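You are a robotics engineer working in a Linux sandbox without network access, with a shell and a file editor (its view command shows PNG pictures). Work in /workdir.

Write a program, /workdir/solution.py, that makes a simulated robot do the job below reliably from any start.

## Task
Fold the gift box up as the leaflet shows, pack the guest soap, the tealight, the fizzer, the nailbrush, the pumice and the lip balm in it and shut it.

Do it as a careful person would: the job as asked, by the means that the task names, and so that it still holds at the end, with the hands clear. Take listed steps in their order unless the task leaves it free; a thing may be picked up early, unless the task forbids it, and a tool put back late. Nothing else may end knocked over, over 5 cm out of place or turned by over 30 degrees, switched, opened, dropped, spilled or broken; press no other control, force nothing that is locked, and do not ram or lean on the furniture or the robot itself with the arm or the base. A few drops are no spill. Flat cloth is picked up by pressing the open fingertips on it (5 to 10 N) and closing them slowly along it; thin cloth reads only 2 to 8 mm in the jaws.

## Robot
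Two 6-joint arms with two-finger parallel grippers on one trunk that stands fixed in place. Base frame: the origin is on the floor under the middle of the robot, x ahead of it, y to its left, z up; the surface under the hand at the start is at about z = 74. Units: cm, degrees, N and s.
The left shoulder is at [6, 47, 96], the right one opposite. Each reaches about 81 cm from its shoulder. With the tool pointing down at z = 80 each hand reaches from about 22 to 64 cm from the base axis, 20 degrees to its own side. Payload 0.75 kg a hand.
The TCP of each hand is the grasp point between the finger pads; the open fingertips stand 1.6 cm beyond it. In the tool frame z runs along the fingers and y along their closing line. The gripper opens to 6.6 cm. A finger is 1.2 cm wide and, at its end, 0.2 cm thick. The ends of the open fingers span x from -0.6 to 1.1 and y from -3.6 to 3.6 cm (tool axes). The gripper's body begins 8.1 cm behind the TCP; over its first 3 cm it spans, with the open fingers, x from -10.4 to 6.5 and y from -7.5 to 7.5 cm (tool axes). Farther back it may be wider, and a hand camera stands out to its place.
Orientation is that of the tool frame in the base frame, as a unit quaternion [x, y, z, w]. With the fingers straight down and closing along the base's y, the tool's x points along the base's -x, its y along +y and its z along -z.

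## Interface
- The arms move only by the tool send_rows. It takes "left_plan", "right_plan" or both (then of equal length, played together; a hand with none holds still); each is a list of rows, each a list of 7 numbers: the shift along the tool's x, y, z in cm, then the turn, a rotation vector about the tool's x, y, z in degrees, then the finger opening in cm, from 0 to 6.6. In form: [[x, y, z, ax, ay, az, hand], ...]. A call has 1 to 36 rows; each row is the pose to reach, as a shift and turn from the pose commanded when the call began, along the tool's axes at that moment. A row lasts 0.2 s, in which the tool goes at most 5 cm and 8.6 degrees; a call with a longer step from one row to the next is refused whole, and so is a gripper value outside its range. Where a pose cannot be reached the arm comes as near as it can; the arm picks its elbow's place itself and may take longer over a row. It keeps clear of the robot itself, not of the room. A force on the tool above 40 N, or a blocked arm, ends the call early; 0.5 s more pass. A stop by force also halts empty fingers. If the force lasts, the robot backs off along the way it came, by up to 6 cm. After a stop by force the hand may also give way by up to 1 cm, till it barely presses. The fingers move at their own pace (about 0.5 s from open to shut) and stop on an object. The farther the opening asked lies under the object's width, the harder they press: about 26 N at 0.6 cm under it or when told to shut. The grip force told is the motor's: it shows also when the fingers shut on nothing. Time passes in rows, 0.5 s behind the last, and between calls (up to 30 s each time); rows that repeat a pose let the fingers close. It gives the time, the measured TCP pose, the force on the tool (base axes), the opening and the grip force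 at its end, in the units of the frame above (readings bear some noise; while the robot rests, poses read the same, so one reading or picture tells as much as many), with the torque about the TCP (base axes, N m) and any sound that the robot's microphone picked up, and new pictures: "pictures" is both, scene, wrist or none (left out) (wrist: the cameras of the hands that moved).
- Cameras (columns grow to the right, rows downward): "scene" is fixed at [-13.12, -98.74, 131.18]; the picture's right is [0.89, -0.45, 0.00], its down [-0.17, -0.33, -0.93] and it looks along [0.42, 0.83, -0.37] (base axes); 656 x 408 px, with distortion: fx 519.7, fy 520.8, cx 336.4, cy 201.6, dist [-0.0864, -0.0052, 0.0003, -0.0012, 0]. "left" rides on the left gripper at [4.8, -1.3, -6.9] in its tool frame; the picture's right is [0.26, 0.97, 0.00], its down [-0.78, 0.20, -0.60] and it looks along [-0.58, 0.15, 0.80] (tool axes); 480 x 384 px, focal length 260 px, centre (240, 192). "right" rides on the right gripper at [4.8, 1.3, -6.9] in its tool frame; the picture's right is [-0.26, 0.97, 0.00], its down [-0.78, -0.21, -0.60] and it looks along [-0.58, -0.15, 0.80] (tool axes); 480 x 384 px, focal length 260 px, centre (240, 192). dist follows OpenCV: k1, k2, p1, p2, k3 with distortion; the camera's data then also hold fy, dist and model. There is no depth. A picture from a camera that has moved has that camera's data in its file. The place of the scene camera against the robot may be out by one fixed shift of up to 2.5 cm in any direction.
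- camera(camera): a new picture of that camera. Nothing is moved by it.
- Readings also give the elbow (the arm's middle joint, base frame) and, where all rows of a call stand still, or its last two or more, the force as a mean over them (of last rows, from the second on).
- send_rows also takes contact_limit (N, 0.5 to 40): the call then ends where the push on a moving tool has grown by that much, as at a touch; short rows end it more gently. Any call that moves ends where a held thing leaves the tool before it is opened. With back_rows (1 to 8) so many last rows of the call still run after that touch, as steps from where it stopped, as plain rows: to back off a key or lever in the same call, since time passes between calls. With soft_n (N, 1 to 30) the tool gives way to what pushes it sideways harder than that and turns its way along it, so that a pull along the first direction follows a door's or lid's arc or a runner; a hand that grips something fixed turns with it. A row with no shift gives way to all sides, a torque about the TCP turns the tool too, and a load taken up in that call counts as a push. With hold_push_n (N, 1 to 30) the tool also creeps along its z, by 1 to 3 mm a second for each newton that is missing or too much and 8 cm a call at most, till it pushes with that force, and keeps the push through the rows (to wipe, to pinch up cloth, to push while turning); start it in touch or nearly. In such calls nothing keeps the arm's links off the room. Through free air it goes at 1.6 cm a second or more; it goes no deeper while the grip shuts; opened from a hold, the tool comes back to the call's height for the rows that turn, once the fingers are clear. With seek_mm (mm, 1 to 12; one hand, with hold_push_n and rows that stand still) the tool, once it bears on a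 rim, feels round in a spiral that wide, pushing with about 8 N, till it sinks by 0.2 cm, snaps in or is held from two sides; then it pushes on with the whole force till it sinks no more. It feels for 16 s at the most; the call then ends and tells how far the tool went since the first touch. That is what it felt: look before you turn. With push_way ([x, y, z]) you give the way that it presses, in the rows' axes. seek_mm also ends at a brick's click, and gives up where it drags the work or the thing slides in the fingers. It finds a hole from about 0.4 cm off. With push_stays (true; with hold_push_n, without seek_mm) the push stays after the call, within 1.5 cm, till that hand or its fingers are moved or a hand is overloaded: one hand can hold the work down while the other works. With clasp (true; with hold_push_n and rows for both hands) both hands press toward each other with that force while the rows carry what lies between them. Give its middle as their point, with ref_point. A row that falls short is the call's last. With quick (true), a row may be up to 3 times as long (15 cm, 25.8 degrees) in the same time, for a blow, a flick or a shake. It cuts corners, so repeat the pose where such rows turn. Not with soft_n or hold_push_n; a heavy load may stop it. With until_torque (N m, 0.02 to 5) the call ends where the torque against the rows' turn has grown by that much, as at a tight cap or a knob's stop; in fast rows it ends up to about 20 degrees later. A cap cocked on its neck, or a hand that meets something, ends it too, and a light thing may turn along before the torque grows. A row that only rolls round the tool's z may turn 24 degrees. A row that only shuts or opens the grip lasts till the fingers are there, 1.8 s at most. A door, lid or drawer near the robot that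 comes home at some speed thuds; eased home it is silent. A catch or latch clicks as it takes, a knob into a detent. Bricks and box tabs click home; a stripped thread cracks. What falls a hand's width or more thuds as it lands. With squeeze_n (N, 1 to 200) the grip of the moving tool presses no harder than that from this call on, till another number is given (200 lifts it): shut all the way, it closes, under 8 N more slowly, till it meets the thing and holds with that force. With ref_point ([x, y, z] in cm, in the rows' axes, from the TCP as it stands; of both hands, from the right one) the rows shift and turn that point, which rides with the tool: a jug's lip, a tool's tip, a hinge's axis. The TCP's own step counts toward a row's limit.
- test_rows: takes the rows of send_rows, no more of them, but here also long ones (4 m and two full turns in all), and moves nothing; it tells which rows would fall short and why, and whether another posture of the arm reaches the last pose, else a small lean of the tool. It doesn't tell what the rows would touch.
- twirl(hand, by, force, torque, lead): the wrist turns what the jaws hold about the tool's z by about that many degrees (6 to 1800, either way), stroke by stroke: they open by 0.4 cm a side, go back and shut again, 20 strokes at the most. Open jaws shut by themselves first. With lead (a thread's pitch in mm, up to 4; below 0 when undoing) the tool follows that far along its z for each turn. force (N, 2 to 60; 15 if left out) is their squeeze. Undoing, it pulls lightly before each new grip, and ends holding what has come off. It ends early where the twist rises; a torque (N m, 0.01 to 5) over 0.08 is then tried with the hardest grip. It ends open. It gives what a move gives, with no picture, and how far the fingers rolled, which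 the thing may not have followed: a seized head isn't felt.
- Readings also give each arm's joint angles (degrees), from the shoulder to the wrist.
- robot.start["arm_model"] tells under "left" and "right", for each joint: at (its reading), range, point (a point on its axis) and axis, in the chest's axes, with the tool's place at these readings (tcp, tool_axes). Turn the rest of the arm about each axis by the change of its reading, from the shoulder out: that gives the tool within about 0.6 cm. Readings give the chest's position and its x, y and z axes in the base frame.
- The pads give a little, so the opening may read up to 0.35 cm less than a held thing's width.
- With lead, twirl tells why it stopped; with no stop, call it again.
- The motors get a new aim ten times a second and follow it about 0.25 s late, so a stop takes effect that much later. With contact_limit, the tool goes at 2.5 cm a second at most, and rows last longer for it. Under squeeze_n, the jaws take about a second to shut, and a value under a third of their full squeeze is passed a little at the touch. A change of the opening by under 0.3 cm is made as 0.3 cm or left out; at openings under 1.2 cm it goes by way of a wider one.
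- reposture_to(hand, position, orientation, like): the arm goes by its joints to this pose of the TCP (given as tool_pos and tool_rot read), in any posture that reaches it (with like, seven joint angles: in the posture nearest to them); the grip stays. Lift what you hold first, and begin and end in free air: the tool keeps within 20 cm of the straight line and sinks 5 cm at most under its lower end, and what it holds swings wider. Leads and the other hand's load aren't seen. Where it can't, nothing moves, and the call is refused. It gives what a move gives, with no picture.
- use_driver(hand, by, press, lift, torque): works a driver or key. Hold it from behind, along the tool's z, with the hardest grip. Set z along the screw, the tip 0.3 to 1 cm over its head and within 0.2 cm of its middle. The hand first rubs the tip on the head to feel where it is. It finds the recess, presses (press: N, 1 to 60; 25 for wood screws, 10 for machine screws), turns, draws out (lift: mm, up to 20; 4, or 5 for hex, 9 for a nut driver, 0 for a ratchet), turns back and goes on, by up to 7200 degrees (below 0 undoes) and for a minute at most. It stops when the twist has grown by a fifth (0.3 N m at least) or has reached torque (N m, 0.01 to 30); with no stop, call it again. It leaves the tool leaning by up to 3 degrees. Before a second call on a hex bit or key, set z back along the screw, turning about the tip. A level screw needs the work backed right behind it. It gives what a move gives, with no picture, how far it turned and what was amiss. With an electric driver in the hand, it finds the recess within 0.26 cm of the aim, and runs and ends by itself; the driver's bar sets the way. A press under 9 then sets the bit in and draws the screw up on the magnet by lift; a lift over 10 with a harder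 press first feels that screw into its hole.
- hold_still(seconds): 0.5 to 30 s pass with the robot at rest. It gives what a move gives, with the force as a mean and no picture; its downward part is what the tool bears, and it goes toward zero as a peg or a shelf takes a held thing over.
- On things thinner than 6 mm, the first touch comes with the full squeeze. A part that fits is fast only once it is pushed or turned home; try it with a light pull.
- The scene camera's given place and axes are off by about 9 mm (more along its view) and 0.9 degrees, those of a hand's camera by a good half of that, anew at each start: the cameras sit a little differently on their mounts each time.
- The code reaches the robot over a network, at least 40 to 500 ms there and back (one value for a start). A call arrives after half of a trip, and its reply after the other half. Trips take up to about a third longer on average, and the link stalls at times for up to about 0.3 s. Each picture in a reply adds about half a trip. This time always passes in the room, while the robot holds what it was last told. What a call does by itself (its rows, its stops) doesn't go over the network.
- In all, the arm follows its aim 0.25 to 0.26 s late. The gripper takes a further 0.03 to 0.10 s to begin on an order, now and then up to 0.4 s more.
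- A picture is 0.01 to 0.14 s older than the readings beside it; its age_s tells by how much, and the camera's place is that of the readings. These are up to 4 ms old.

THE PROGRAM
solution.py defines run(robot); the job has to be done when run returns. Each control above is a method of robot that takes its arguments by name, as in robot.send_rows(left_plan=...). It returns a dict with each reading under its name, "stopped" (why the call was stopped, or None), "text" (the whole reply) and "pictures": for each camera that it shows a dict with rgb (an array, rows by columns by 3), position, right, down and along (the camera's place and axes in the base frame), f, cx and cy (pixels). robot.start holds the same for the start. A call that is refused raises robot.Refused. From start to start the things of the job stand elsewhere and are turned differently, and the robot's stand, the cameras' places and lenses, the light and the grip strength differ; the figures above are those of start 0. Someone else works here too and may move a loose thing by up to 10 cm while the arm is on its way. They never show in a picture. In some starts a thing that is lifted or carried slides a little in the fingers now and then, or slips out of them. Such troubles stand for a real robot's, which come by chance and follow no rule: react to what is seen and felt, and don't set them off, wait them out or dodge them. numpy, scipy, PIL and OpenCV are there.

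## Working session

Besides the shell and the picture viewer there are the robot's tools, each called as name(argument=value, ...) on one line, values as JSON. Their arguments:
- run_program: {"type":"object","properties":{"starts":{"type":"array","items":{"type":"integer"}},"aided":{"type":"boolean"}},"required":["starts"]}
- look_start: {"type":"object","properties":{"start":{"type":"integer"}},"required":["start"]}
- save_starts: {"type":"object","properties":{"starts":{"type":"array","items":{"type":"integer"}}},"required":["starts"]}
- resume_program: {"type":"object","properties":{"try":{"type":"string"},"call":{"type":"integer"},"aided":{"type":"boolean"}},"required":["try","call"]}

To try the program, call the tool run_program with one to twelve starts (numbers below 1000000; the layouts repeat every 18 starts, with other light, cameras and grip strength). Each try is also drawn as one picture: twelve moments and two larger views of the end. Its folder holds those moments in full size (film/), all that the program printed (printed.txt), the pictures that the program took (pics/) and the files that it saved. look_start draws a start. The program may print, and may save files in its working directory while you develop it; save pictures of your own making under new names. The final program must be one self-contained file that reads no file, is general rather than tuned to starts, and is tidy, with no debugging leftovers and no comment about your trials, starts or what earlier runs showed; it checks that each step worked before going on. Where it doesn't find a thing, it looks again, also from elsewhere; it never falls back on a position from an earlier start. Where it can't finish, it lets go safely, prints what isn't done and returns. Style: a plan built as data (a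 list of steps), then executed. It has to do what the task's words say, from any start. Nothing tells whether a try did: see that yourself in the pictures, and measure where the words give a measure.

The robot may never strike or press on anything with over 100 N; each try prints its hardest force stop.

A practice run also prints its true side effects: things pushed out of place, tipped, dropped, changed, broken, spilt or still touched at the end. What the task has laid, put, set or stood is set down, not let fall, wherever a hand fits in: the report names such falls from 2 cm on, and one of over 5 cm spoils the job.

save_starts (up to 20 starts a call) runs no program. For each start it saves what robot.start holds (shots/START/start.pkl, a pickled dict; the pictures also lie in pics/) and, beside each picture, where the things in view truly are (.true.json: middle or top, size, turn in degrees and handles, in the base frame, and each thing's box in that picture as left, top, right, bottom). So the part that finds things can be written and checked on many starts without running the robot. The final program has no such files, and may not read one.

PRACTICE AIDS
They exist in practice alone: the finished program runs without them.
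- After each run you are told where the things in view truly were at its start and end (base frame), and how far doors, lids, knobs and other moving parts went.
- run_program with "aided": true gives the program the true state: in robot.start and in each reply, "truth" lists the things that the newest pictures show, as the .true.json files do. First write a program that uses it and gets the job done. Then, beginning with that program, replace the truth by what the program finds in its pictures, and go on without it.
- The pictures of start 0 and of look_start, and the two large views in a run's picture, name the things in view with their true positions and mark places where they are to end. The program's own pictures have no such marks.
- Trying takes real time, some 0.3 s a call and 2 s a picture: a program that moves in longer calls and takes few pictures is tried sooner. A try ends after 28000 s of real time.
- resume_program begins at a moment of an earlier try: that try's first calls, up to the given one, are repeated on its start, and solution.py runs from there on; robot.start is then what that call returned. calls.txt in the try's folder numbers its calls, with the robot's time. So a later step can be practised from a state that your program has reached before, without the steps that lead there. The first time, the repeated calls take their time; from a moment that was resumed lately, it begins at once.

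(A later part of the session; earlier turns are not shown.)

```bash
cd /workdir; ls; ls src dev exp; wc -l src/*.py; cat src/a_geom.py src/b_arm.py src/c_hands.py
```

```text
dev
exp
pics
runs
shots
solution.py
src
start0
v
dev:
bot1.py
build.py
cam.py
crop.py
dry.py
env.py
flatfit.py
harness.py
kin.py
layouts.pkl
layouts.py
lg.py
lib0.py
mont.py
rect.py
t1.py
t10.py
t11.py
t12.py
t13.py
t2.py
t3.py
t4.py
t5.py
t6.py
t7.py
t8.py
t9.py

exp:
e1.py
e10.py
e11.py
e12.py
e13.py
e14.py
e15.py
e16.py
e17.py
e2.py
e3.py
e4.py
e5.py
e6.py
e7.py
e8.py
e9.py

src:
a_geom.py
b_arm.py
c_hands.py
d_view.py
e_blank.py
f_survey.py
g_box.py
h_stroke.py
i_folds.py
j_work.py
   95 src/a_geom.py
  134 src/b_arm.py
  122 src/c_hands.py
   59 src/d_view.py
  150 src/e_blank.py
   55 src/f_survey.py
   92 src/g_box.py
  109 src/h_stroke.py
   55 src/i_folds.py
  136 src/j_work.py
 1007 total
from typing import NamedTuple

import numpy as np
import cv2
from scipy.ndimage import map_coordinates
from scipy.spatial.distance import cdist
from scipy.spatial.transform import Rotation

TABLE = 74.0
UP = np.array([0.0, 0.0, 1.0])


class Failed(Exception):
    """A step could not be done."""


# ---------------------------------------------------------------- geometry

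def vec(*parts):
    return np.array(parts, float)


def unit(v):
    v = np.asarray(v, float)
    return v / np.linalg.norm(v)


def cos(angle):
    return np.cos(np.radians(angle))


def sin(angle):
    return np.sin(np.radians(angle))


def heading(v):
    return float(np.degrees(np.arctan2(v[1], v[0])))


def wrap(angle):
    return (angle + 180.0) % 360.0 - 180.0


def rot_x(a):
    c, s = cos(a), sin(a)
    return np.array([[1, 0, 0], [0, c, -s], [0, s, c]])


def rot_y(a):
    c, s = cos(a), sin(a)
    return np.array([[c, 0, s], [0, 1, 0], [-s, 0, c]])


def rot_z(a):
    c, s = cos(a), sin(a)
    return np.array([[c, -s, 0], [s, c, 0], [0, 0, 1]])


def turn(v):
    """The matrix of a rotation vector in degrees."""
    x, y, z = v
    angle = (x * x + y * y + z * z) ** 0.5
    if angle < 1e-9:
        return np.eye(3)
    k = np.array([[0, -z, y], [z, 0, -x], [-y, x, 0]]) / angle
    return np.eye(3) + sin(angle) * k + (1 - cos(angle)) * (k @ k)


def turn_vector(rot):
    return Rotation.from_matrix(rot).as_rotvec(degrees=True)


def tool_axes(along, back):
    """The tool's axes from the way its fingers point and the side that its camera is on."""
    z = unit(along)
    x = unit(back - z * (back @ z))
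    return np.column_stack([x, np.cross(z, x), z])


def leaning(azimuth, lean, roll):
    """Fingers that point down but for a lean toward an azimuth; at no roll the camera is under them."""
    return rot_z(azimuth) @ rot_y(180 - lean) @ rot_z(roll)


def solve(residuals, guess, mean, spread, noise, reach, rounds=3):
    """Gauss-Newton with a prior, in which residuals beyond reach count less. Gives values and covariance."""
    x = np.array(guess, float)
    for _ in range(rounds):
        r = residuals(x)
        jac = np.column_stack([(residuals(x + step) - r) / 1e-3 for step in np.diag(spread * 1e-3)])
        weight = 1 / (1 + (r / reach) ** 2) / noise ** 2
        normal = jac.T @ (jac * weight[:, None]) + np.eye(len(x))
        x = x - spread * np.linalg.solve(normal, jac.T @ (weight * r) + (x - mean) / spread)
    return x, np.linalg.inv(normal) * np.outer(spread, spread)


# ---------------------------------------------------------------- the arms

UPPER_ARM = vec(6, 0, 30)
FOREARM = 30.0
WRIST_TO_TCP = 20.0
TIP = vec(0.4, 0, 1.6)
WIDE_OPEN = 6.6
JOINT_RANGE = np.array([[-170, 170], [-100, 66], [19, 172], [-168, 168], [10, 120], [-168, 168]])
JOINT_FRICTION = vec(0.27, 0.74, 0.48, 0.25, 0.13, 0.35)
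JOINT_SAG = vec(0, 1.6, 0.53, 0.48, 0.3, 0)
JOINT_GIVE = vec(0.85, 0.25, 0.15, 0.5, 0.25, 1.0)
# Joint offsets, shift and tilt of the shoulder, shift and turn of the camera on its mount.
CALIBRATION_SPREAD = vec(1.5, 1.5, 1.5, 4, 3, 4, 0.8, 0.8, 0.8, 0.5, 0.5, 0.5, 0.5, 0.6, 0.4, 0.4, 0.4)


class Arm:
    """An arm's kinematics, its calibration and what it was last told. Poses are those of the fingertips."""

    def __init__(self, name, reply):
        self.name = name
        self.sign = 1 if name == "right" else -1
        self.shoulder = vec(6, -47 * self.sign, 96)
        self.calibration = np.zeros(len(CALIBRATION_SPREAD))
        self.opening = WIDE_OPEN
        self.read(reply)
        self.take_up()

    def read(self, reply):
        self.joints = np.array(reply[self.name + "_joint angles"], float)[[0, 1, 3, 4, 5, 6]]
        self.gap = float(reply[self.name + "_opening"])
        self.force = np.array(reply[self.name + "_wrist_force"], float)

    def take_up(self):
        """Go on from the readings, where the command is not known."""
        self.aim = self.joints.copy()
        self.drag = np.zeros(6)
        self.command = self.nominal(self.joints)[:2]
        self.known = False

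    def nominal(self, q):
        """TCP, tool axes, elbow and wrist of the ideal arm."""
        upper = rot_z(self.sign * q[0]) @ rot_y(q[1])
        elbow = self.shoulder + upper @ UPPER_ARM
        fore = upper @ rot_y(q[2])
        wrist = elbow + FOREARM * fore[:, 2]
        rot = fore @ rot_z(self.sign * q[3]) @ rot_y(q[4]) @ rot_z(self.sign * q[5])
        return wrist + WRIST_TO_TCP * rot[:, 2], rot, elbow, wrist

    def pose(self, q=None, calibration=None):
        """Where the fingertips truly are at these readings."""
        c = self.calibration if calibration is None else calibration
        tcp, rot, _, _ = self.nominal((self.joints if q is None else q) + c[:6])
        tilt = turn((c[9], c[10], 0))
        return self.shoulder + c[6:9] + tilt @ (tcp + rot @ TIP - self.shoulder), tilt @ rot

    @property
    def goal(self):
        return self.pose(self.aim)

    def mount(self, calibration=None):
        """The camera's place and axes, from the fingertips."""
        c = self.calibration if calibration is None else calibration
        s = self.sign
        axes = np.array([[-0.2565 * s, -0.775, -0.5775], [0.9665, -0.2058 * s, -0.1531 * s], [0, -0.5975, 0.8019]])
        return vec(4.8, 1.3 * s, -6.9) - TIP + c[11:14], turn(c[14:17]) @ axes

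    def camera(self, q, calibration=None):
        tip, rot = self.pose(q, calibration)
        place, axes = self.mount(calibration)
        return tip + rot @ place, rot @ axes

    def reach(self, tips, rots):
        """The readings at which the fingertips have these poses, and how far inside its range each lies."""
        c = self.calibration
        tilt = turn((c[9], c[10], 0))
        rots = tilt.T @ np.asarray(rots)
        wrist = (np.asarray(tips) - self.shoulder - c[6:9]) @ tilt - rots @ (TIP + WRIST_TO_TCP * UP)
        upper = np.linalg.norm(UPPER_ARM)
        crank = np.arctan2(UPPER_ARM[0], UPPER_ARM[2])
        stretch = (np.sum(wrist ** 2, -1) - upper ** 2 - FOREARM ** 2) / (2 * upper * FOREARM)
        bend = np.arccos(np.clip(stretch, -1, 1))
        azimuth = np.arctan2(wrist[..., 1], wrist[..., 0])
        rise = (np.arctan2(np.hypot(wrist[..., 0], wrist[..., 1]), wrist[..., 2])
                - np.arctan2(FOREARM * np.sin(bend), upper + FOREARM * np.cos(bend)))
        ca, sa, cp, sp = np.cos(azimuth), np.sin(azimuth), np.cos(rise + bend), np.sin(rise + bend)
        fore = np.stack([np.stack([ca * cp, sa * cp, -sp], -1), np.stack([-sa, ca, 0 * ca], -1),
                         np.stack([ca * sp, sa * sp, cp], -1)], -2)
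        m = fore @ rots
        q = np.degrees(np.stack([self.sign * azimuth, rise - crank, bend + crank,
                                 self.sign * np.arctan2(m[..., 1, 2], m[..., 0, 2]),
                                 np.arccos(np.clip(m[..., 2, 2], -1, 1)),
                                 self.sign * np.arctan2(m[..., 2, 1], -m[..., 2, 0])], -1)) - c[:6]
        margin = np.minimum(q - JOINT_RANGE[:, 0], JOINT_RANGE[:, 1] - q).min(-1)
        return q, margin - 100 * np.maximum(stretch - 1, 0)

    def sag(self, q):
        """How far the weight of the arm turns each joint past its command."""
        _, rot, elbow, wrist = self.nominal(q)
        base = rot_z(self.sign * q[0])
        fore = base @ rot_y(q[1] + q[2])
        hand = 9 * rot[:, 2]

        def moment(axis, lever):
            return lever[0] * axis[1] - lever[1] * axis[0]

        beyond_elbow = 1.3 * (wrist - elbow) + 0.9 * hand
        return JOINT_SAG * vec(0, moment(base[:, 1], 2.1 * (elbow - self.shoulder) + beyond_elbow) / 100,
                               moment(base[:, 1], beyond_elbow) / 50,
                               self.sign * moment(fore[:, 2], hand) / 9,
                               moment((fore @ rot_z(self.sign * q[3]))[:, 1], hand) / 9, 0)

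    def pressing(self, tip, rot, force):
        """The pose to aim at so that the soft arm bears on what it touches here with this force."""
        q = self.reach(tip, rot)[0]
        return self.pose(q + self.give(q) @ force)

    def give(self, q):
        """How far each joint yields to a newton along each axis at the fingertips."""
        levers = np.array([self.pose(q + step)[0] for step in 0.01 * np.eye(6)]) - self.pose(q)[0]
        return JOINT_GIVE[:, None] * levers / np.radians(0.01) / 100

    def push(self):
        """The force that the fingertips bear on something with, from how far the joints are off their aim."""
        trust = 1 / (JOINT_FRICTION + 0.3)
        return np.linalg.lstsq(self.give(self.joints) * trust[:, None], (self.aim - self.joints) * trust, rcond=None)[0]

    def order(self, q):
        """Aim at these readings: the command makes up for sag and for friction the way each joint turns."""
        self.drag = np.clip(self.drag + (q - self.aim) / (0.3 * JOINT_FRICTION), -1, 1)
        self.aim = q
        self.command = self.nominal(q - self.sag(q) + JOINT_FRICTION * self.drag)[:2]
        return self.command


HAND_CORNERS = np.array([(x, y, z) for x, y in ((-10.8, 2.5), (-10.8, -2.5), (6.1, 2.5), (6.1, -2.5), (-2, 7.5), (2, 7.5),
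                                                (-2, -7.5), (2, -7.5)) for z in (-9.7, -13)] + [(0, 3.5, 0), (0, -3.5, 0)])


def between(a, b, count):
    """Poses from just after a up to b, along a straight line."""
    spin = turn_vector(a[1].T @ b[1])
    return [(a[0] + (b[0] - a[0]) * t, a[1] @ turn(spin * t)) for t in np.arange(1, count + 1) / count]


class Hands:
    """Plays paths of both arms as rows and keeps the last reply."""

    def __init__(self, robot):
        self.robot = robot
        self.reply = robot.start
        self.left, self.right = self.arms = [Arm(name, robot.start) for name in ("left", "right")]

    def other(self, arm):
        return self.left if arm is self.right else self.right

    def take(self, reply):
        self.reply = reply
        for arm in self.arms:
            arm.read(reply)

    def anchor(self, arm):
        """Make the arm's command known by giving it outright; the hand has to be in free air."""
        if arm.known:
            return
        tcp, rot = arm.order(arm.aim)
        like = np.insert(arm.aim, 2, 0)
        self.take(self.robot.reposture_to(hand=arm.name, position=tcp.tolist(), like=like.tolist(),
                                          orientation=Rotation.from_matrix(rot).as_quat().tolist()))
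        arm.known = True

    def line(self, arm, poses, speed, start=None):
        """Rows (readings, opening) through poses (tip, axes[, opening]) at a speed in cm a second."""
        rows = []
        last, opening = (arm.goal, arm.opening) if start is None else (arm.pose(start[0]), start[1])
        for pose in poses:
            count = int(np.ceil(max(np.linalg.norm(pose[0] - last[0]) / min(0.2 * speed, 2.5),
                                    np.linalg.norm(turn_vector(last[1].T @ pose[1])) / 5, 1) - 1e-6))
            steps = between(last, pose, count)
            q, margin = arm.reach([s[0] for s in steps], [s[1] for s in steps])
            if margin.min() < -4:
                raise Failed("the %s arm can't reach %s" % (arm.name, np.round(pose[0], 1)))
            opening = pose[2] if len(pose) > 2 else opening
            rows += [(joints, opening) for joints in q]
            last = pose
        return rows

    def swing(self, arm, q, opening, start=None, above=TABLE + 7):
        """Rows that take the joints evenly to these readings, with the shoulder raised to stay above a height."""
        begin = arm.aim if start is None else start[0]

        def lowest(joints):
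            tip, rot = arm.pose(joints)
            return tip[2] + (HAND_CORNERS @ rot[2]).min()

        def course(t, lift):
            return begin + (q - begin) * t - vec(0, lift * np.sin(np.pi * t), 0, 0, 0, 0)

        times = np.linspace(0, 1, 9)
        above = min(above, lowest(begin), lowest(q)) - 0.1
        lift = next((k for k in range(0, 30, 2) if all(lowest(course(t, k)) > above for t in times)), 30)
        poses = [arm.nominal(course(t, lift))[:2] for t in times]
        pace = max(max(np.linalg.norm(b[0] - a[0]) / 4.5, np.linalg.norm(turn_vector(a[1].T @ b[1])) / 13)
                   for a, b in zip(poses, poses[1:]))
        count = int(np.ceil(max(8 * pace, np.abs(q - begin).max() / 14, 1)))
        return [(course(t, lift), opening) for t in np.arange(1, count + 1) / count]

    def follow(self, arm, course, opening):
        """Rows along a course of joint readings, as few as the pace allows."""
        poses = [arm.nominal(q)[:2] for q in course]
        pace = max(max(np.linalg.norm(b[0] - a[0]) / 4.5, np.linalg.norm(turn_vector(a[1].T @ b[1])) / 13)
                   for a, b in zip(poses, poses[1:]))
        count = int(np.ceil(max((len(course) - 1) * pace, np.abs(course[-1] - course[0]).max() / 14, 1)))
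        times, known = np.arange(1, count + 1) / count, np.linspace(0, 1, len(course))
        return [(np.array([np.interp(t, known, joint) for joint in np.transpose(course)]), opening) for t in times]

    def play(self, plans, rest=0, **options):
        """Play the rows of one or both arms together; rest adds still rows. Says whether all were played."""
        plans = {arm: rows for arm, rows in plans.items() if rows}
        if not plans:
            return True
        length = max(map(len, plans.values())) + rest
        plans = {arm: rows + rows[-1:] * (length - len(rows)) for arm, rows in plans.items()}
        pictures = options.pop("pictures", None)
        for first in range(0, length, 36):
            call = dict(options)
            if pictures and first + 36 >= length:
                call["pictures"] = pictures
            for arm, rows in plans.items():
                last = tcp, rot = arm.command
                call[arm.name + "_plan"] = plan = []
                for q, opening in rows[first:first + 36]:
                    now = arm.order(q)
                    if (np.linalg.norm(now[0] - last[0]) > 4.9
                            or np.linalg.norm(turn_vector(last[1].T @ now[1])) > 8.4):
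                        call["quick"] = True
                    plan.append([*map(float, rot.T @ (now[0] - tcp)), *map(float, turn_vector(rot.T @ now[1])),
                                 float(np.clip(opening, 0, WIDE_OPEN))])
                    last, arm.opening = now, opening
            self.take(self.robot.send_rows(**call))
            if self.reply["stopped"] or "out of reach" in self.reply["text"]:
                for arm in plans:
                    arm.take_up()
                return False
        return True

    def move(self, arm, poses, speed=8.0, **options):
        return self.play({arm: self.line(arm, poses, speed)}, **options)

    def view(self, arm):
        """What the arm's camera sees now."""
        picture = self.reply.get("pictures", {}).get(arm.name)
        if picture is None:
            picture = self.robot.camera(camera=arm.name)["pictures"][arm.name]
        return View(picture, arm)
```

```bash
cd /workdir; cat src/g_box.py src/h_stroke.py src/i_folds.py
```

```text
# ---------------------------------------------------------------- the box, the hands' shape and what is in the way

# Each panel's parent, the middle of its crease and the way out from it on the flat blank, its length and half width.
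PANELS = {"front wall": (None, (0, -7.4), (0, -1), 4.71, 9.15),
          "wall top": ("front wall", (0, -12.11), (0, -1), 0.66, 8.8),
          "inner wall": ("wall top", (0, -12.77), (0, -1), 4.63, 8.7),
          "back wall": (None, (0, 7.42), (0, 1), 4.69, 9.15),
          "lid": ("back wall", (0, 12.11), (0, 1), 13.79, 8.72),
          "flap": ("lid", (0, 25.9), (0, 1), 3.9, 7.9)}
for SIDE, SIGN in (("right", 1), ("left", -1)):
    PANELS[SIDE + " side"] = (None, (9.15 * SIGN, 0), (SIGN, 0), 4.74, 7.07)
    PANELS[SIDE + " front ear"] = (SIDE + " side", (11.52 * SIGN, -7.07), (0, -1), 5.92, 2.18)
    PANELS[SIDE + " back ear"] = (SIDE + " side", (11.52 * SIGN, 7.07), (0, 1), 5.28, 2.18)
    PANELS[SIDE + " wing"] = ("lid", (8.72 * SIGN, 19.5), (SIGN, 0), 3.9, 5.3)


class Box:
    """Where the box lies and how far each crease is bent."""

    def __init__(self, place, angles=None):
        self.place = np.array(place, float)
        self.angles = dict.fromkeys(PANELS, 0.0) | (angles or {})

    def bent(self, angles):
        return Box(self.place, self.angles | angles)

    def point(self, x, y, z=0.0):
        return on_table(self.place, vec(x, y, z))

    def way(self, x, y, z=0.0):
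        return rot_z(self.place[2]) @ vec(x, y, z)

    def carry(self, panel):
        """The shift and turn that take a panel's points on the flat blank to where they are now."""
        if panel is None:
            return self.point(0, 0), rot_z(self.place[2])
        parent, (x, y), (u, v), _, _ = PANELS[panel]
        shift, rot = self.carry(parent)
        crease, bend = vec(x, y, CARD / 2), turn(self.angles[panel] * vec(v, -u, 0))
        return shift + rot @ (crease - bend @ crease), rot @ bend

    def frame(self, panel):
        """The middle of a panel's crease, and its axes: out from the crease, along it, and off its inner face."""
        _, (x, y), (u, v), _, _ = PANELS[panel]
        shift, rot = self.carry(panel)
        return shift + rot @ vec(x, y, CARD / 2), rot @ np.array([[u, abs(v), 0], [v, abs(u), 0], [0, 0, 1]])

    def on(self, panel, out, along=0.0, off=0.0):
        crease, axes = self.frame(panel)
        return crease + axes @ (out, along, off)

    def blocks(self, without=()):
        """The panels as blocks: middle, axes and half size."""
        blocks = [(self.point(0, 0, CARD / 2), rot_z(self.place[2]), vec(9.15, 7.4, CARD / 2))]
        for panel, (_, _, _, length, half) in PANELS.items():
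            if panel not in without:
                crease, axes = self.frame(panel)
                blocks.append((crease + axes[:, 0] * length / 2, axes, vec(length / 2, half, CARD / 2)))
        return blocks


def finger_points(opening):
    """Points on the edges of the fingers, from the middle of the fingertips, and the room that each wants."""
    points = [(x, side * (opening / 2 + y), -d, 0.09 * d - 0.12)
              for d in (0, 0.6, 1.2, 1.9, 2.7, 3.6, 4.6, 5.7, 7) for side in (1, -1)
              for x in (-0.47 - 0.35 * d, 0.47 + 0.21 * d) for y in (0, min(0.26 + 0.41 * d, 2.2))]
    return np.array(points)


def hand_balls(opening):
    """Balls that fill the hand: middle and radius."""
    fingers = [(-0.07 * d, side * (opening / 2 + 0.6 * r), -d, r) for d, r in ((1, 0.8), (3, 1.4), (5.5, 2), (8, 2.2))
               for side in (1, -1)]
    rail = [(-0.4, y, -11.2, 2.3) for y in (-5.6, -2.8, 0, 2.8, 5.6)]
    return np.array(fingers + rail + [(-8.4, 0, -11, 3), (-4.5, 0, -12.5, 2.5), (4.4, 0, -9.3, 2.6),
                                      (0, 0, -14.5, 3.7), (0, 0, -18, 3.5), (0, 0, -21.6, 3.5)])


def placed(shape, tips, rots):
    """A shape's points at one or many poses of the fingertips."""
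    return np.asarray(tips)[..., None, :] + shape[:, :3] @ np.swapaxes(rots, -1, -2)


def distance(points, blocks):
    """How far each point is from the nearest block."""
    nearest = np.full(points.shape[:-1], np.inf)
    for middle, axes, half in blocks:
        beyond = np.abs((points - middle) @ axes) - half
        nearest = np.minimum(nearest, np.linalg.norm(np.maximum(beyond, 0), axis=-1) + np.minimum(beyond.max(-1), 0))
    return nearest


# ---------------------------------------------------------------- strokes: fingertip paths with forces

NONE = np.zeros(3)
ROBOT_BODY = [(vec(0, 0, 76), np.eye(3), vec(18.5, 70, 9)), (vec(0, 0, 100), np.eye(3), vec(12, 35, 40))]


class Touch(NamedTuple):
    """A fingertip's place on a path, the box as it is then, the force, and the way into what is touched."""
    point: np.ndarray
    box: Box
    force: np.ndarray = NONE
    into: np.ndarray = -UP
    opening: float = 0.0
    pitch: np.ndarray = np.eye(3)


class Stroke(NamedTuple):
    """A path, the turns of the hand that may do it, the way its working finger faces and the panels it works on."""
    touches: list
    turns: np.ndarray
    facing: np.ndarray = UP
    panels: tuple = ()

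    def pose(self, touch, turns):
        """The fingertips' pose at a touch, for one turn of the hand or many."""
        side = -np.sign(turns[..., 1] @ self.facing)[..., None]
        rots = touch.pitch @ turns
        across = rots[..., 1] @ touch.into
        thick = np.maximum(across * side[..., 0], 0) if touch.opening > 0 else np.abs(across)
        bulge = 0.47 * np.abs(rots[..., 0] @ touch.into) + 0.26 * thick
        return touch.point - side * rots[..., 1] * touch.opening / 2 - touch.into * bulge[..., None], rots


def ramps(facing, tilts, yaws=(0,), spins=range(-50, 51, 5)):
    """Turns of the hand in which the inner face of a finger looks a level way, tilted up like a ramp."""
    down = [np.array([[0, s, 0], [s, 0, 0], [0, 0, -1]]) for s in (1, -1)]
    return np.array([rot_z(heading(facing) + yaw) @ rot_y(-tilt) @ rot_x(spin) @ hand
                     for tilt in tilts for yaw in yaws for spin in spins for hand in down])


def pointers(leans, toward=(1, 0), spread=180):
    """Turns of the hand in which the fingers lean toward a level way, give or take a spread."""
    return np.array([leaning(heading(toward) + azimuth, lean, roll) for lean in leans
                     for azimuth in np.arange(-spread, spread + 1, 15) for roll in range(-180, 180, 20)])


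def hands_apart(first, second):
    """The least gap between two sets of placed balls."""
    gaps = np.linalg.norm(first[:, None, :3] - second[None, :, :3], axis=2) - first[:, None, 3] - second[None, :, 3]
    return gaps.min()


def swept(stroke, turn_of_hand, arm=None):
    """The balls of a hand along a stroke; with an arm, where it is told to be as it presses."""
    balls = []
    for touch in stroke.touches:
        pose, shape = stroke.pose(touch, turn_of_hand), hand_balls(touch.opening)
        pose = arm.pressing(*pose, touch.force) if arm and touch.force.any() else pose
        balls.append(np.column_stack([placed(shape, *pose), shape[:, 3]]))
    return np.concatenate(balls)


def room(tips, rots, opening, blocks, for_fingers=None):
    """The room that the hand has at each pose: that of its fingers beyond what they want, and that of its body."""
    fingers, body = finger_points(opening), hand_balls(opening)[8:]
    points, balls = placed(fingers, tips, rots), placed(body, tips, rots)
    fine = np.minimum(distance(points, blocks if for_fingers is None else for_fingers), points[..., 2] - TABLE)
    rough = np.minimum(distance(balls, blocks + ROBOT_BODY), balls[..., 2] - TABLE)
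    return (fine - fingers[:, 3]).min(-1), (rough - body[:, 3]).min(-1)


def rank(arm, stroke, things):
    """The turns of the hand in which an arm can do a stroke, best first, with how good each is (0 to 1)."""
    turns, worth = stroke.turns, np.ones(len(stroke.turns))
    for touch in stroke.touches:
        worth = np.minimum(worth, (arm.reach(*stroke.pose(touch, turns))[1] - 3) / 25)
    for touch in stroke.touches:
        turns, worth = turns[worth > 0], worth[worth > 0]
        fine, rough = room(*stroke.pose(touch, turns), touch.opening, touch.box.blocks() + things,
                           touch.box.blocks(stroke.panels) + things)
        worth = np.minimum(worth, np.where(fine < 0, -1, rough / 2))
    turns, worth = turns[worth > 0], worth[worth > 0]
    order = np.argsort(-worth, kind="stable")
    return turns[order], worth[order]


def cast(arms, work, hold, things):
    """Share a stroke and a hold out between the arms. Gives its worth, the working arm and both hands' turns."""
    best = 0, None, None, None
    for arm, other in (arms, arms[::-1]):
        turns, worth = rank(arm, work, things)
        if not len(turns) or worth[0] <= best[0]:
            continue
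        held, held_worth = rank(other, hold, things)
        shape = hand_balls(hold.touches[-1].opening)
        balls = placed(shape, *hold.pose(hold.touches[-1], held))
        for k in np.unique(np.geomspace(1, len(turns), 16).astype(int) - 1):
            if not len(held) or worth[k] <= best[0]:
                break
            path = swept(work, turns[k])
            told = swept(work, turns[k], arm) - (0, 0, 0, 1.5)
            path = np.concatenate([path, told])
            gaps = (cdist(balls.reshape(-1, 3), path[:, :3]) - path[:, 3]).min(1).reshape(len(held), -1) - shape[:, 3]
            both = np.minimum(np.minimum(held_worth, worth[k]), gaps.min(1) / 3)
            if both.max() > best[0]:
                best = both.max(), arm, turns[k], held[both.argmax()]
    return best


# ---------------------------------------------------------------- the strokes that fold the box

def torque(panel, angle):
    """What a fresh crease resists with at an angle, in N cm."""
    return PANELS[panel][4] * np.interp(angle, (0, 16, 90, 160), (0, 3.3, 3.5, 5.6))


def holding(box, x, y, force, states=()):
    """Shut fingers that press the card to the table."""
    point = box.point(x, y, CARD)
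    touches = [Touch(point + 7 * UP, box)] + [Touch(point + 0.7 * UP, state) for state in states]
    touches += [Touch(point + 0.7 * UP, box), Touch(point, box, -5 * UP), Touch(point, box, -force * UP)]
    return Stroke(touches, pointers((20, 30, 38)))


def prying(box, panel, along, angle, push, opening=WIDE_OPEN):
    """A finger slides up to a flat panel's edge, sinks its pad below it, pushes on it and lifts it."""
    length = PANELS[panel][3]
    out = box.frame(panel)[1][:, 0]
    edge = box.on(panel, length, along, -CARD / 2)
    touches = [Touch(edge + out + 6 * UP, box), Touch(edge + out + UP, box), Touch(edge + out, box, -2 * UP),
               Touch(edge, box, -2 * UP - 7 * out), Touch(edge, box, -20 * UP - 7 * out),
               Touch(edge, box, -20 * UP - push * out), Touch(edge, box, -2 * UP - push * out)]
    for a in np.linspace(0, angle, 5)[1:]:
        state = box.bent({panel: a})
        axes = state.frame(panel)[1]
        touches.append(Touch(state.on(panel, length, along, -CARD / 2), state,
                             axes[:, 2] * torque(panel, a) / length - push * axes[:, 0]))
    touches = [touch._replace(opening=opening) for touch in touches]
    return Stroke(touches, ramps(-out, (5,)), -out, (panel,))


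def bending(box, panel, along, angle):
    """A finger gets under a panel's raised edge, carries it up and over, and goes back."""
    length, begin = PANELS[panel][3], box.angles[panel]
    out = box.bent({panel: 0}).frame(panel)[1][:, 0]
    under = box.on(panel, length, along) * (1, 1, 0) + (TABLE + 0.2) * UP

    def at(a, share=1.0):
        state = box.bent({panel: a})
        normal = state.frame(panel)[1][:, 2]
        if a < 90:
            point = state.on(panel, length, along, -CARD / 2)
            return Touch(point - UP * min(1.5, point[2] - under[2]), state, share * torque(panel, a) / length * normal)
        return Touch(state.on(panel, length - 1.5, along, -CARD / 2), state,
                     share * torque(panel, a) / (length - 1.2) * normal, normal)

    start = [Touch(under + 1.2 * out + 6 * UP, box), Touch(under + 1.2 * out, box), Touch(under, box, -3 * out)]
    over = [at(a) for a in (30, 45, 60, 75, *np.linspace(90, angle, 5))]
    back = [at(angle - 25, 0.5), at(angle - 50, 0.2), at(angle - 80, 0), at(angle - 100, 0)]
    back.append(back[-1]._replace(point=back[-1].point + 5 * UP))
    touches = [touch._replace(opening=WIDE_OPEN) for touch in start + over + back]
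    return Stroke(touches, ramps(-out, (8, 14, 20, 28), (0, -12, 12)), -out, (panel,))
```

```bash
cd /workdir; cat src/j_work.py dev/harness.py dev/build.py dev/dry.py exp/e17.py
```

```text
# ---------------------------------------------------------------- moving among the things on the table

HOME = vec(25, -5, 90, 0, 80, 0)


class Bench:
    """Both hands at the box: what is known of the table, and the moves that all steps are made of."""

    def __init__(self, hands, box):
        self.hands = hands
        self.box = box
        self.things = []
        self.holder = None
        self.depth = dict.fromkeys(hands.arms, 0.0)

    def clearance(self, arm, course, opening):
        """The least room that a hand has on a course of joint readings."""
        tips, rots = map(np.array, zip(*(arm.pose(q) for q in course)))
        fine, rough = room(tips, rots, opening, self.box.blocks() + self.things)
        other = self.hands.other(arm)
        mine, theirs = hand_balls(opening), hand_balls(other.opening)
        gaps = cdist(placed(mine, tips, rots).reshape(-1, 3), placed(theirs, *other.pose())) - theirs[:, 3]
        return np.min([fine, rough, (gaps.min(1).reshape(len(tips), -1) - mine[:, 3]).min(1)], 0)

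    def route(self, arm, q, opening):
        """Rows that take an arm through free air to these readings."""
        def leg(begin, end):
            for lift in (0, 4, 8, 14, 22, 32):
                times = np.linspace(0, 1, 17)[:, None]
                course = begin + (end - begin) * times - lift * np.sin(np.pi * times) * (0, 1, 0, 0, 0, 0)
                free = self.clearance(arm, course, max(opening, arm.opening))
                if np.all(free >= np.minimum(1.5, np.minimum(free[0] + 6 * times[:, 0], free[-1] + 6 - 6 * times[:, 0]))
                          - 0.01):
                    return self.hands.follow(arm, course, opening)

        def raised(joints):
            return joints - (8, 12, 0, 0, 0, 0)

        def parked(joints):
            return np.append(HOME[:5], joints[5])

        for stops in ([], [raised(arm.aim), raised(q)], [raised(arm.aim), parked(arm.aim), parked(q), raised(q)]):
            stops = [arm.aim] + stops + [q]
            legs = [leg(a, b) for a, b in zip(stops, stops[1:])]
            if all(legs):
                return sum(legs, [])
        raise Failed("the %s hand finds no free way" % arm.name)

    def travel(self, arm, tip, rot, opening):
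        self.hands.anchor(arm)
        if not self.hands.play({arm: self.route(arm, arm.reach(tip, rot)[0], opening)}):
            raise Failed("the %s hand was stopped on its way" % arm.name)

    def park(self, arm):
        self.travel(arm, *arm.pose(np.append(HOME[:5], arm.aim[5])), arm.opening)

    def aim(self, arm, stroke, turn_of_hand, touch):
        tip, rot = stroke.pose(touch, turn_of_hand)
        return *arm.pressing(tip + self.depth[arm] * UP, rot, touch.force), touch.opening

    def run(self, arm, stroke, turn_of_hand, touches, speed=5.0, rest=1, **options):
        """Play touches of a stroke, while the holding hand leans against their level push."""
        plans = {arm: []}
        for touch in touches:
            rows = self.hands.line(arm, [self.aim(arm, stroke, turn_of_hand, touch)], speed, (plans[arm] or [None])[-1])
            plans[arm] += rows
            if self.holder and self.holder[0] is not arm:
                other, hold, held = self.holder
                press = hold.touches[-1]
                press = press._replace(force=press.force - touch.force * (0.75, 0.75, 0))
                begin = plans.setdefault(other, [])[-1][0] if plans.get(other) else other.aim
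                end = other.reach(*self.aim(other, hold, held, press)[:2])[0]
                plans[other] = plans.get(other, []) + [(begin + (end - begin) * (k + 1) / len(rows), other.opening)
                                                       for k in range(len(rows))]
        return self.hands.play(plans, rest, **options)

    def miss(self, arm, stroke, turn_of_hand, touch):
        """How far the fingertip is from where a touch wants it."""
        tip, rot = arm.pose()
        return tip - self.depth[arm] * UP - stroke.pose(touch, touch.pitch.T @ rot)[0]

    def drive(self, arm, stroke, turn_of_hand, touches, most=14.0):
        """Play touches one by one and adapt the push so that the fingertip keeps up. Gives the last lag."""
        extra = 0.0
        for k, touch in enumerate(touches + touches[-1:] * 3):
            way = unit(touch.force)
            if not self.run(arm, stroke, turn_of_hand, [touch._replace(force=touch.force + extra * way)], 6.0, 0, pictures='scene'):
                raise Failed("the %s hand was stopped" % arm.name)
            lag = -self.miss(arm, stroke, turn_of_hand, touch) @ way
            tell(self.hands.robot, self, arm, stroke, turn_of_hand, touch, ' %.1f+%.1f' % (np.linalg.norm(touch.force), extra))
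            if k >= len(touches) - 1 and lag < 0.25:
                break
            give = (arm.pose(arm.joints + arm.give(arm.joints) @ way)[0] - arm.pose()[0]) @ way
            extra = np.clip(extra + 0.6 * lag / give, -0.7 * np.linalg.norm(touch.force), most)
        return lag

    def drag(self, shift):
        """The holding hand slides the box over the table."""
        arm, hold, held = self.holder
        press = hold.touches[-1]
        begin = arm.pose()[0]
        pull = press._replace(force=2.5 * unit(shift) - 7 * UP)
        self.run(arm, hold, held, [pull, pull._replace(point=press.point + shift),
                                   press._replace(point=press.point + shift, force=-7 * UP)], 4)
        moved = (arm.pose()[0] - begin) * (1, 1, 0)
        self.box = Box(self.box.place + moved, self.box.angles)
        self.holder = arm, hold._replace(touches=[t._replace(point=t.point + moved) for t in hold.touches]), held

    def enter(self, arm, stroke, turn_of_hand):
        first = stroke.touches[0]
        self.travel(arm, *stroke.pose(first, turn_of_hand), first.opening)

    def let_go(self):
        """The holding hand leaves the box."""
        if self.holder:
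            arm, hold, turn_of_hand = self.holder
            self.run(arm, hold, turn_of_hand, [hold.touches[-2], hold.touches[-3], hold.touches[0]], 8, 0)
            self.holder = None

    def prepare(self, work, hold):
        """Choose the arms, put the hold on and bring the working hand to its start. Gives that arm and its turn."""
        worth, arm, turn_of_hand, held = cast(self.hands.arms, work, hold, self.things)
        if arm is None:
            raise Failed("no way was found for the hands")
        print('cast %.2f %s' % (worth, arm.name))
        other = self.hands.other(arm)
        self.let_go()
        self.park(arm)
        self.enter(other, hold, held)
        self.run(other, hold, held, hold.touches[-3:-2], 10)
        self.run(other, hold, held, hold.touches[-2:], 3)
        self.holder = other, hold, held
        self.enter(arm, work, turn_of_hand)
        return arm, turn_of_hand

import pickle, base64, zlib, time
np.set_printoptions(suppress=True, linewidth=200, precision=2)
class Rec:
    """records every call"""
    def __init__(s, robot, n0=0):
        s.robot=robot; s.start=robot.start; s.Refused=robot.Refused; s.log=[]; s.n=n0; s.truth={}; s.fresh={}; s.hands=None
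        s.eat(robot.start)
    def eat(s, r):
        if r.get('truth') and r.get('pictures'):
            s.fresh={t['name'].replace('gift box ',''):t for t in r['truth']}; s.truth.update(s.fresh)
    def __getattr__(s, k):
        f=getattr(s.robot,k)
        def g(**kw):
            r=f(**kw); s.n+=1; s.eat(r)
            e=dict(n=s.n,call=k,kw=kw,reply={a:b for a,b in r.items() if a!='pictures'},pics=list(r.get('pictures',{})))
            if s.hands is not None: e['arms']={a.name:dict(aim=a.aim.copy(),cal=a.calibration.copy(),drag=a.drag.copy()) for a in s.hands.arms}
            s.log.append(e)
            if r.get('stopped') or 'out of reach' in r.get('text','') or 'sound' in r.get('text',''):
                print('  !!',s.n,r.get('stopped'),[l for l in r['text'].split('\n') if 'reach' in l or 'sound' in l])
            return r
        return g
    def save(s): pickle.dump(s.log,open('log.pkl','wb'))
    def angles(s):
        ab=lambda k:''.join(w[0] for w in k.split()).upper() if ' ' in k else k
        b=s.fresh.get('gift box',{})
        return ' '.join('%s=%.0f'%(ab(k),t['now']) for k,t in sorted(s.fresh.items()) if 'now' in t)+' box %s %s tilt %s'%(b.get('centre'),b.get('yaw'),b.get('tilt'))
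def _news(s):
    now=dict(x.split('=') for x in s.angles().split(' box')[0].split()); now['box']=s.angles().split(' box')[1]
    old=s.__dict__.setdefault('_old',{}); out=' '.join('%s=%s'%(k,v) for k,v in now.items() if old.get(k,'0')!=v.replace('-0','0') and 'None' not in v)
    old.update({k:v.replace('-0','0') for k,v in now.items()}); return out
Rec.news=_news
def truth_place(rec,b,offset=(0.5,0.05,0.6)):
    t=rec.truth['gift box']; p=vec(*t['centre'][:2],t['yaw'])+offset; print('  place',b.box.place.round(2),'->',p.round(2)); b.box=Box(p,b.box.angles)
def checkpoint(rec, hands, name, **more):
    st=dict(n=rec.n,arms=[dict(a.__dict__) for a in hands.arms],**more)
    pickle.dump(st,open('ck_%s.pkl'%name,'wb')); print('checkpoint',name,'call',rec.n,'t',hands.reply.get('time'))
def begin(robot):
    st=pickle.loads(zlib.decompress(base64.b64decode(STATE))) if STATE else None
    rec=Rec(robot,st['n'] if st else 0); hands=Hands(rec); rec.hands=hands
    if st:
        for a,d in zip(hands.arms,st['arms']): a.__dict__.update(d)
    return rec,hands,st
def show(hands,arm,tag=''):
    p,R=arm.pose(); g,G=arm.goal
    print(tag,hands.robot.n,arm.name[0],'goal',g.round(2),'err',(p-g).round(2),turn_vector(R@G.T).round(1),'dq',(arm.joints-arm.aim).round(1),'F',arm.force,'gap',arm.gap)
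def snap(rec,hands,tag,cam='scene'):
    rec.camera(camera=cam); print(tag,rec.n,rec.angles())
def hop(hands,arm,tip,rot,opening):
    q,m=arm.reach(tip,rot)
    if m<3: print('   margin',arm.name,m.round(1),q.round(0))
    return hands.swing(arm,q,opening)

def bench_of(rec,hands,st):
    b=Bench(hands,Box(st['place'],st.get('angles')))
    b.things=st.get('things') or [(np.array(c,float),rot_z(y),np.array(s)/2) for c,s,y in (((44,30.3,74.9),(5.2,3.5,1.8),-146),((43.7,20.1,74.8),(3.8,3.8,1.6),145),((55.6,30.8,74.9),(4,4,1.8),0),((61.4,-27,74.9),(5.4,2.8,1.9),167),((54,-47.4,74.9),(5,3.2,1.8),-47),((44,-40.2,74.9),(4,4,1.8),29))]
    if st.get('depth'): b.depth=dict(zip(hands.arms,st['depth']))
    if st.get('holder'):
        i,t,rest,held=st['holder']; b.holder=hands.arms[i],Stroke([Touch(p,b.box,f) for p,f in t],*rest),held
    return b
def keep(rec,b,name,**more):
    h=b.holder and (b.hands.arms.index(b.holder[0]),[(t.point,t.force) for t in b.holder[1].touches],tuple(b.holder[1][1:]),b.holder[2])
    checkpoint(rec,b.hands,name,place=b.box.place,angles=b.box.angles,things=b.things,depth=list(b.depth.values()),holder=h,**more)
def tell(rec,b,arm,work,T,touch,tag=''):
    m=b.miss(arm,work,T,touch)@rot_z(b.box.place[2])
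    print(tag,rec.n,'miss',m.round(2),'F',(arm.force@rot_z(b.box.place[2])).round(0),'|',rec.news())
# usage: build.py experiment.py [run checkpoint]
import sys,glob,base64,zlib,pickle
src=''.join(open(f).read() for f in sorted(glob.glob('/workdir/src/*.py')))
state=''
if len(sys.argv)>2:
    raw=open(f'/workdir/runs/{sys.argv[2]}/ck_{sys.argv[3]}.pkl','rb').read(); state=base64.b64encode(zlib.compress(raw)).decode()
    print('resume call',pickle.loads(raw)['n'])
out=src+'\nSTATE=%r\n'%state+open('/workdir/dev/harness.py').read()+open(sys.argv[1]).read()
compile(out,'solution.py','exec'); open('/workdir/solution.py','w').write(out)
# dry run of solution.py on an ideal robot (catches exceptions, prints joint margins)
import runpy,collections,os,numpy as np,io,contextlib,traceback
os.makedirs('/tmp/dry',exist_ok=True); os.chdir('/tmp/dry')
g=runpy.run_path('/workdir/solution.py'); G=g['run'].__globals__
class T(dict):
    def __missing__(s,k): return {'now':45.0,'centre':[40,-6.9,74.1],'yaw':172.0}
class Fake:
    Refused=ValueError
    def __init__(s): s.rec=None; s.rows=0; s.start=s.reply(); s.worst=[]
    def reply(s,**k):
        r={'stopped':None,'text':'','time':s.rows*0.2,'pictures':{}}
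        for i,n in enumerate(('left','right')):
            q=s.rec.hands.arms[i].aim if s.rec and s.rec.hands else np.array([30,10,80,0,80,0.])
            r[n+'_joint angles']=np.insert(q,2,0); r[n+'_opening']=s.rec.hands.arms[i].opening if s.rec and s.rec.hands else 6.6; r[n+'_wrist_force']=[0,0,0]
        return r
    def send_rows(s,**k):
        s.rows+=len(k.get('left_plan') or k['right_plan'])+3
        return s.reply()
    def __getattr__(s,k): return s.reply
f=Fake(); b=G['begin']
def begin(robot):
    rec,hands,st=b(robot); f.rec=rec; rec.truth=T(); return rec,hands,st
G['begin']=begin
o=G['Arm'].order; seen={}
def order(self,q):
    seen.setdefault(self.name,[]).append(q); return o(self,q)
G['Arm'].order=order
try:
    with contextlib.redirect_stdout(io.StringIO()): g['run'](f)
    print('dry ok, %.0f s'%(f.rows*0.2))
except Exception: print(traceback.format_exc()[-500:])
for n,q in seen.items():
    q=np.array(q); print(n,'min',q.min(0).round(),'max',q.max(0).round(),'step',np.abs(np.diff(q,axis=0)).max(0).round() if len(q)>1 else '')
def side(rec,b,p,along,hold_at):
    w=prying(b.box,p,along,40,12); out=-w.facing; t=w.touches; w2=bending(b.box.bent({p:12}),p,along,155)
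    arm,T=b.prepare(w._replace(touches=w.touches+w2.touches),holding(b.box,*hold_at,20)); b.depth[arm]=0.18
    keep(rec,b,'hover'+p[0],T=T)
    b.run(arm,w,T,t[1:],pictures='scene'); tell(rec,b,arm,w,T,t[-1],'lift')
    e=t[-1]
    b.run(arm,w,T,[e._replace(force=NONE),e._replace(force=NONE,point=e.point+2.5*out)],pictures='scene'); print(' free',rec.news())
    w=w2; t=w.touches
    b.run(arm,w,T,t[1:7],pictures='scene'); tell(rec,b,arm,w,T,t[6],'75')
    b.drive(arm,w,T,t[7:12])
    b.hands.play({arm:[(arm.aim,arm.opening)]},10,pictures='scene'); print(' held',rec.news())
    b.run(arm,w,T,t[12:],pictures='scene'); print(' free',rec.news())
    b.box.angles[p]=rec.truth[p]['now']
def run(robot):
    rec,hands,st=begin(robot); b=bench_of(rec,hands,st)
    try:
        side(rec,b,'right side',-2,(-1,2))
        keep(rec,b,'side1')
        b.drag(vec(-4,-2,0)); snap(rec,hands,'dragged'); truth_place(rec,b)
        side(rec,b,'left side',2,(2,-2))
        keep(rec,b,'side2')
    finally: rec.save()
```

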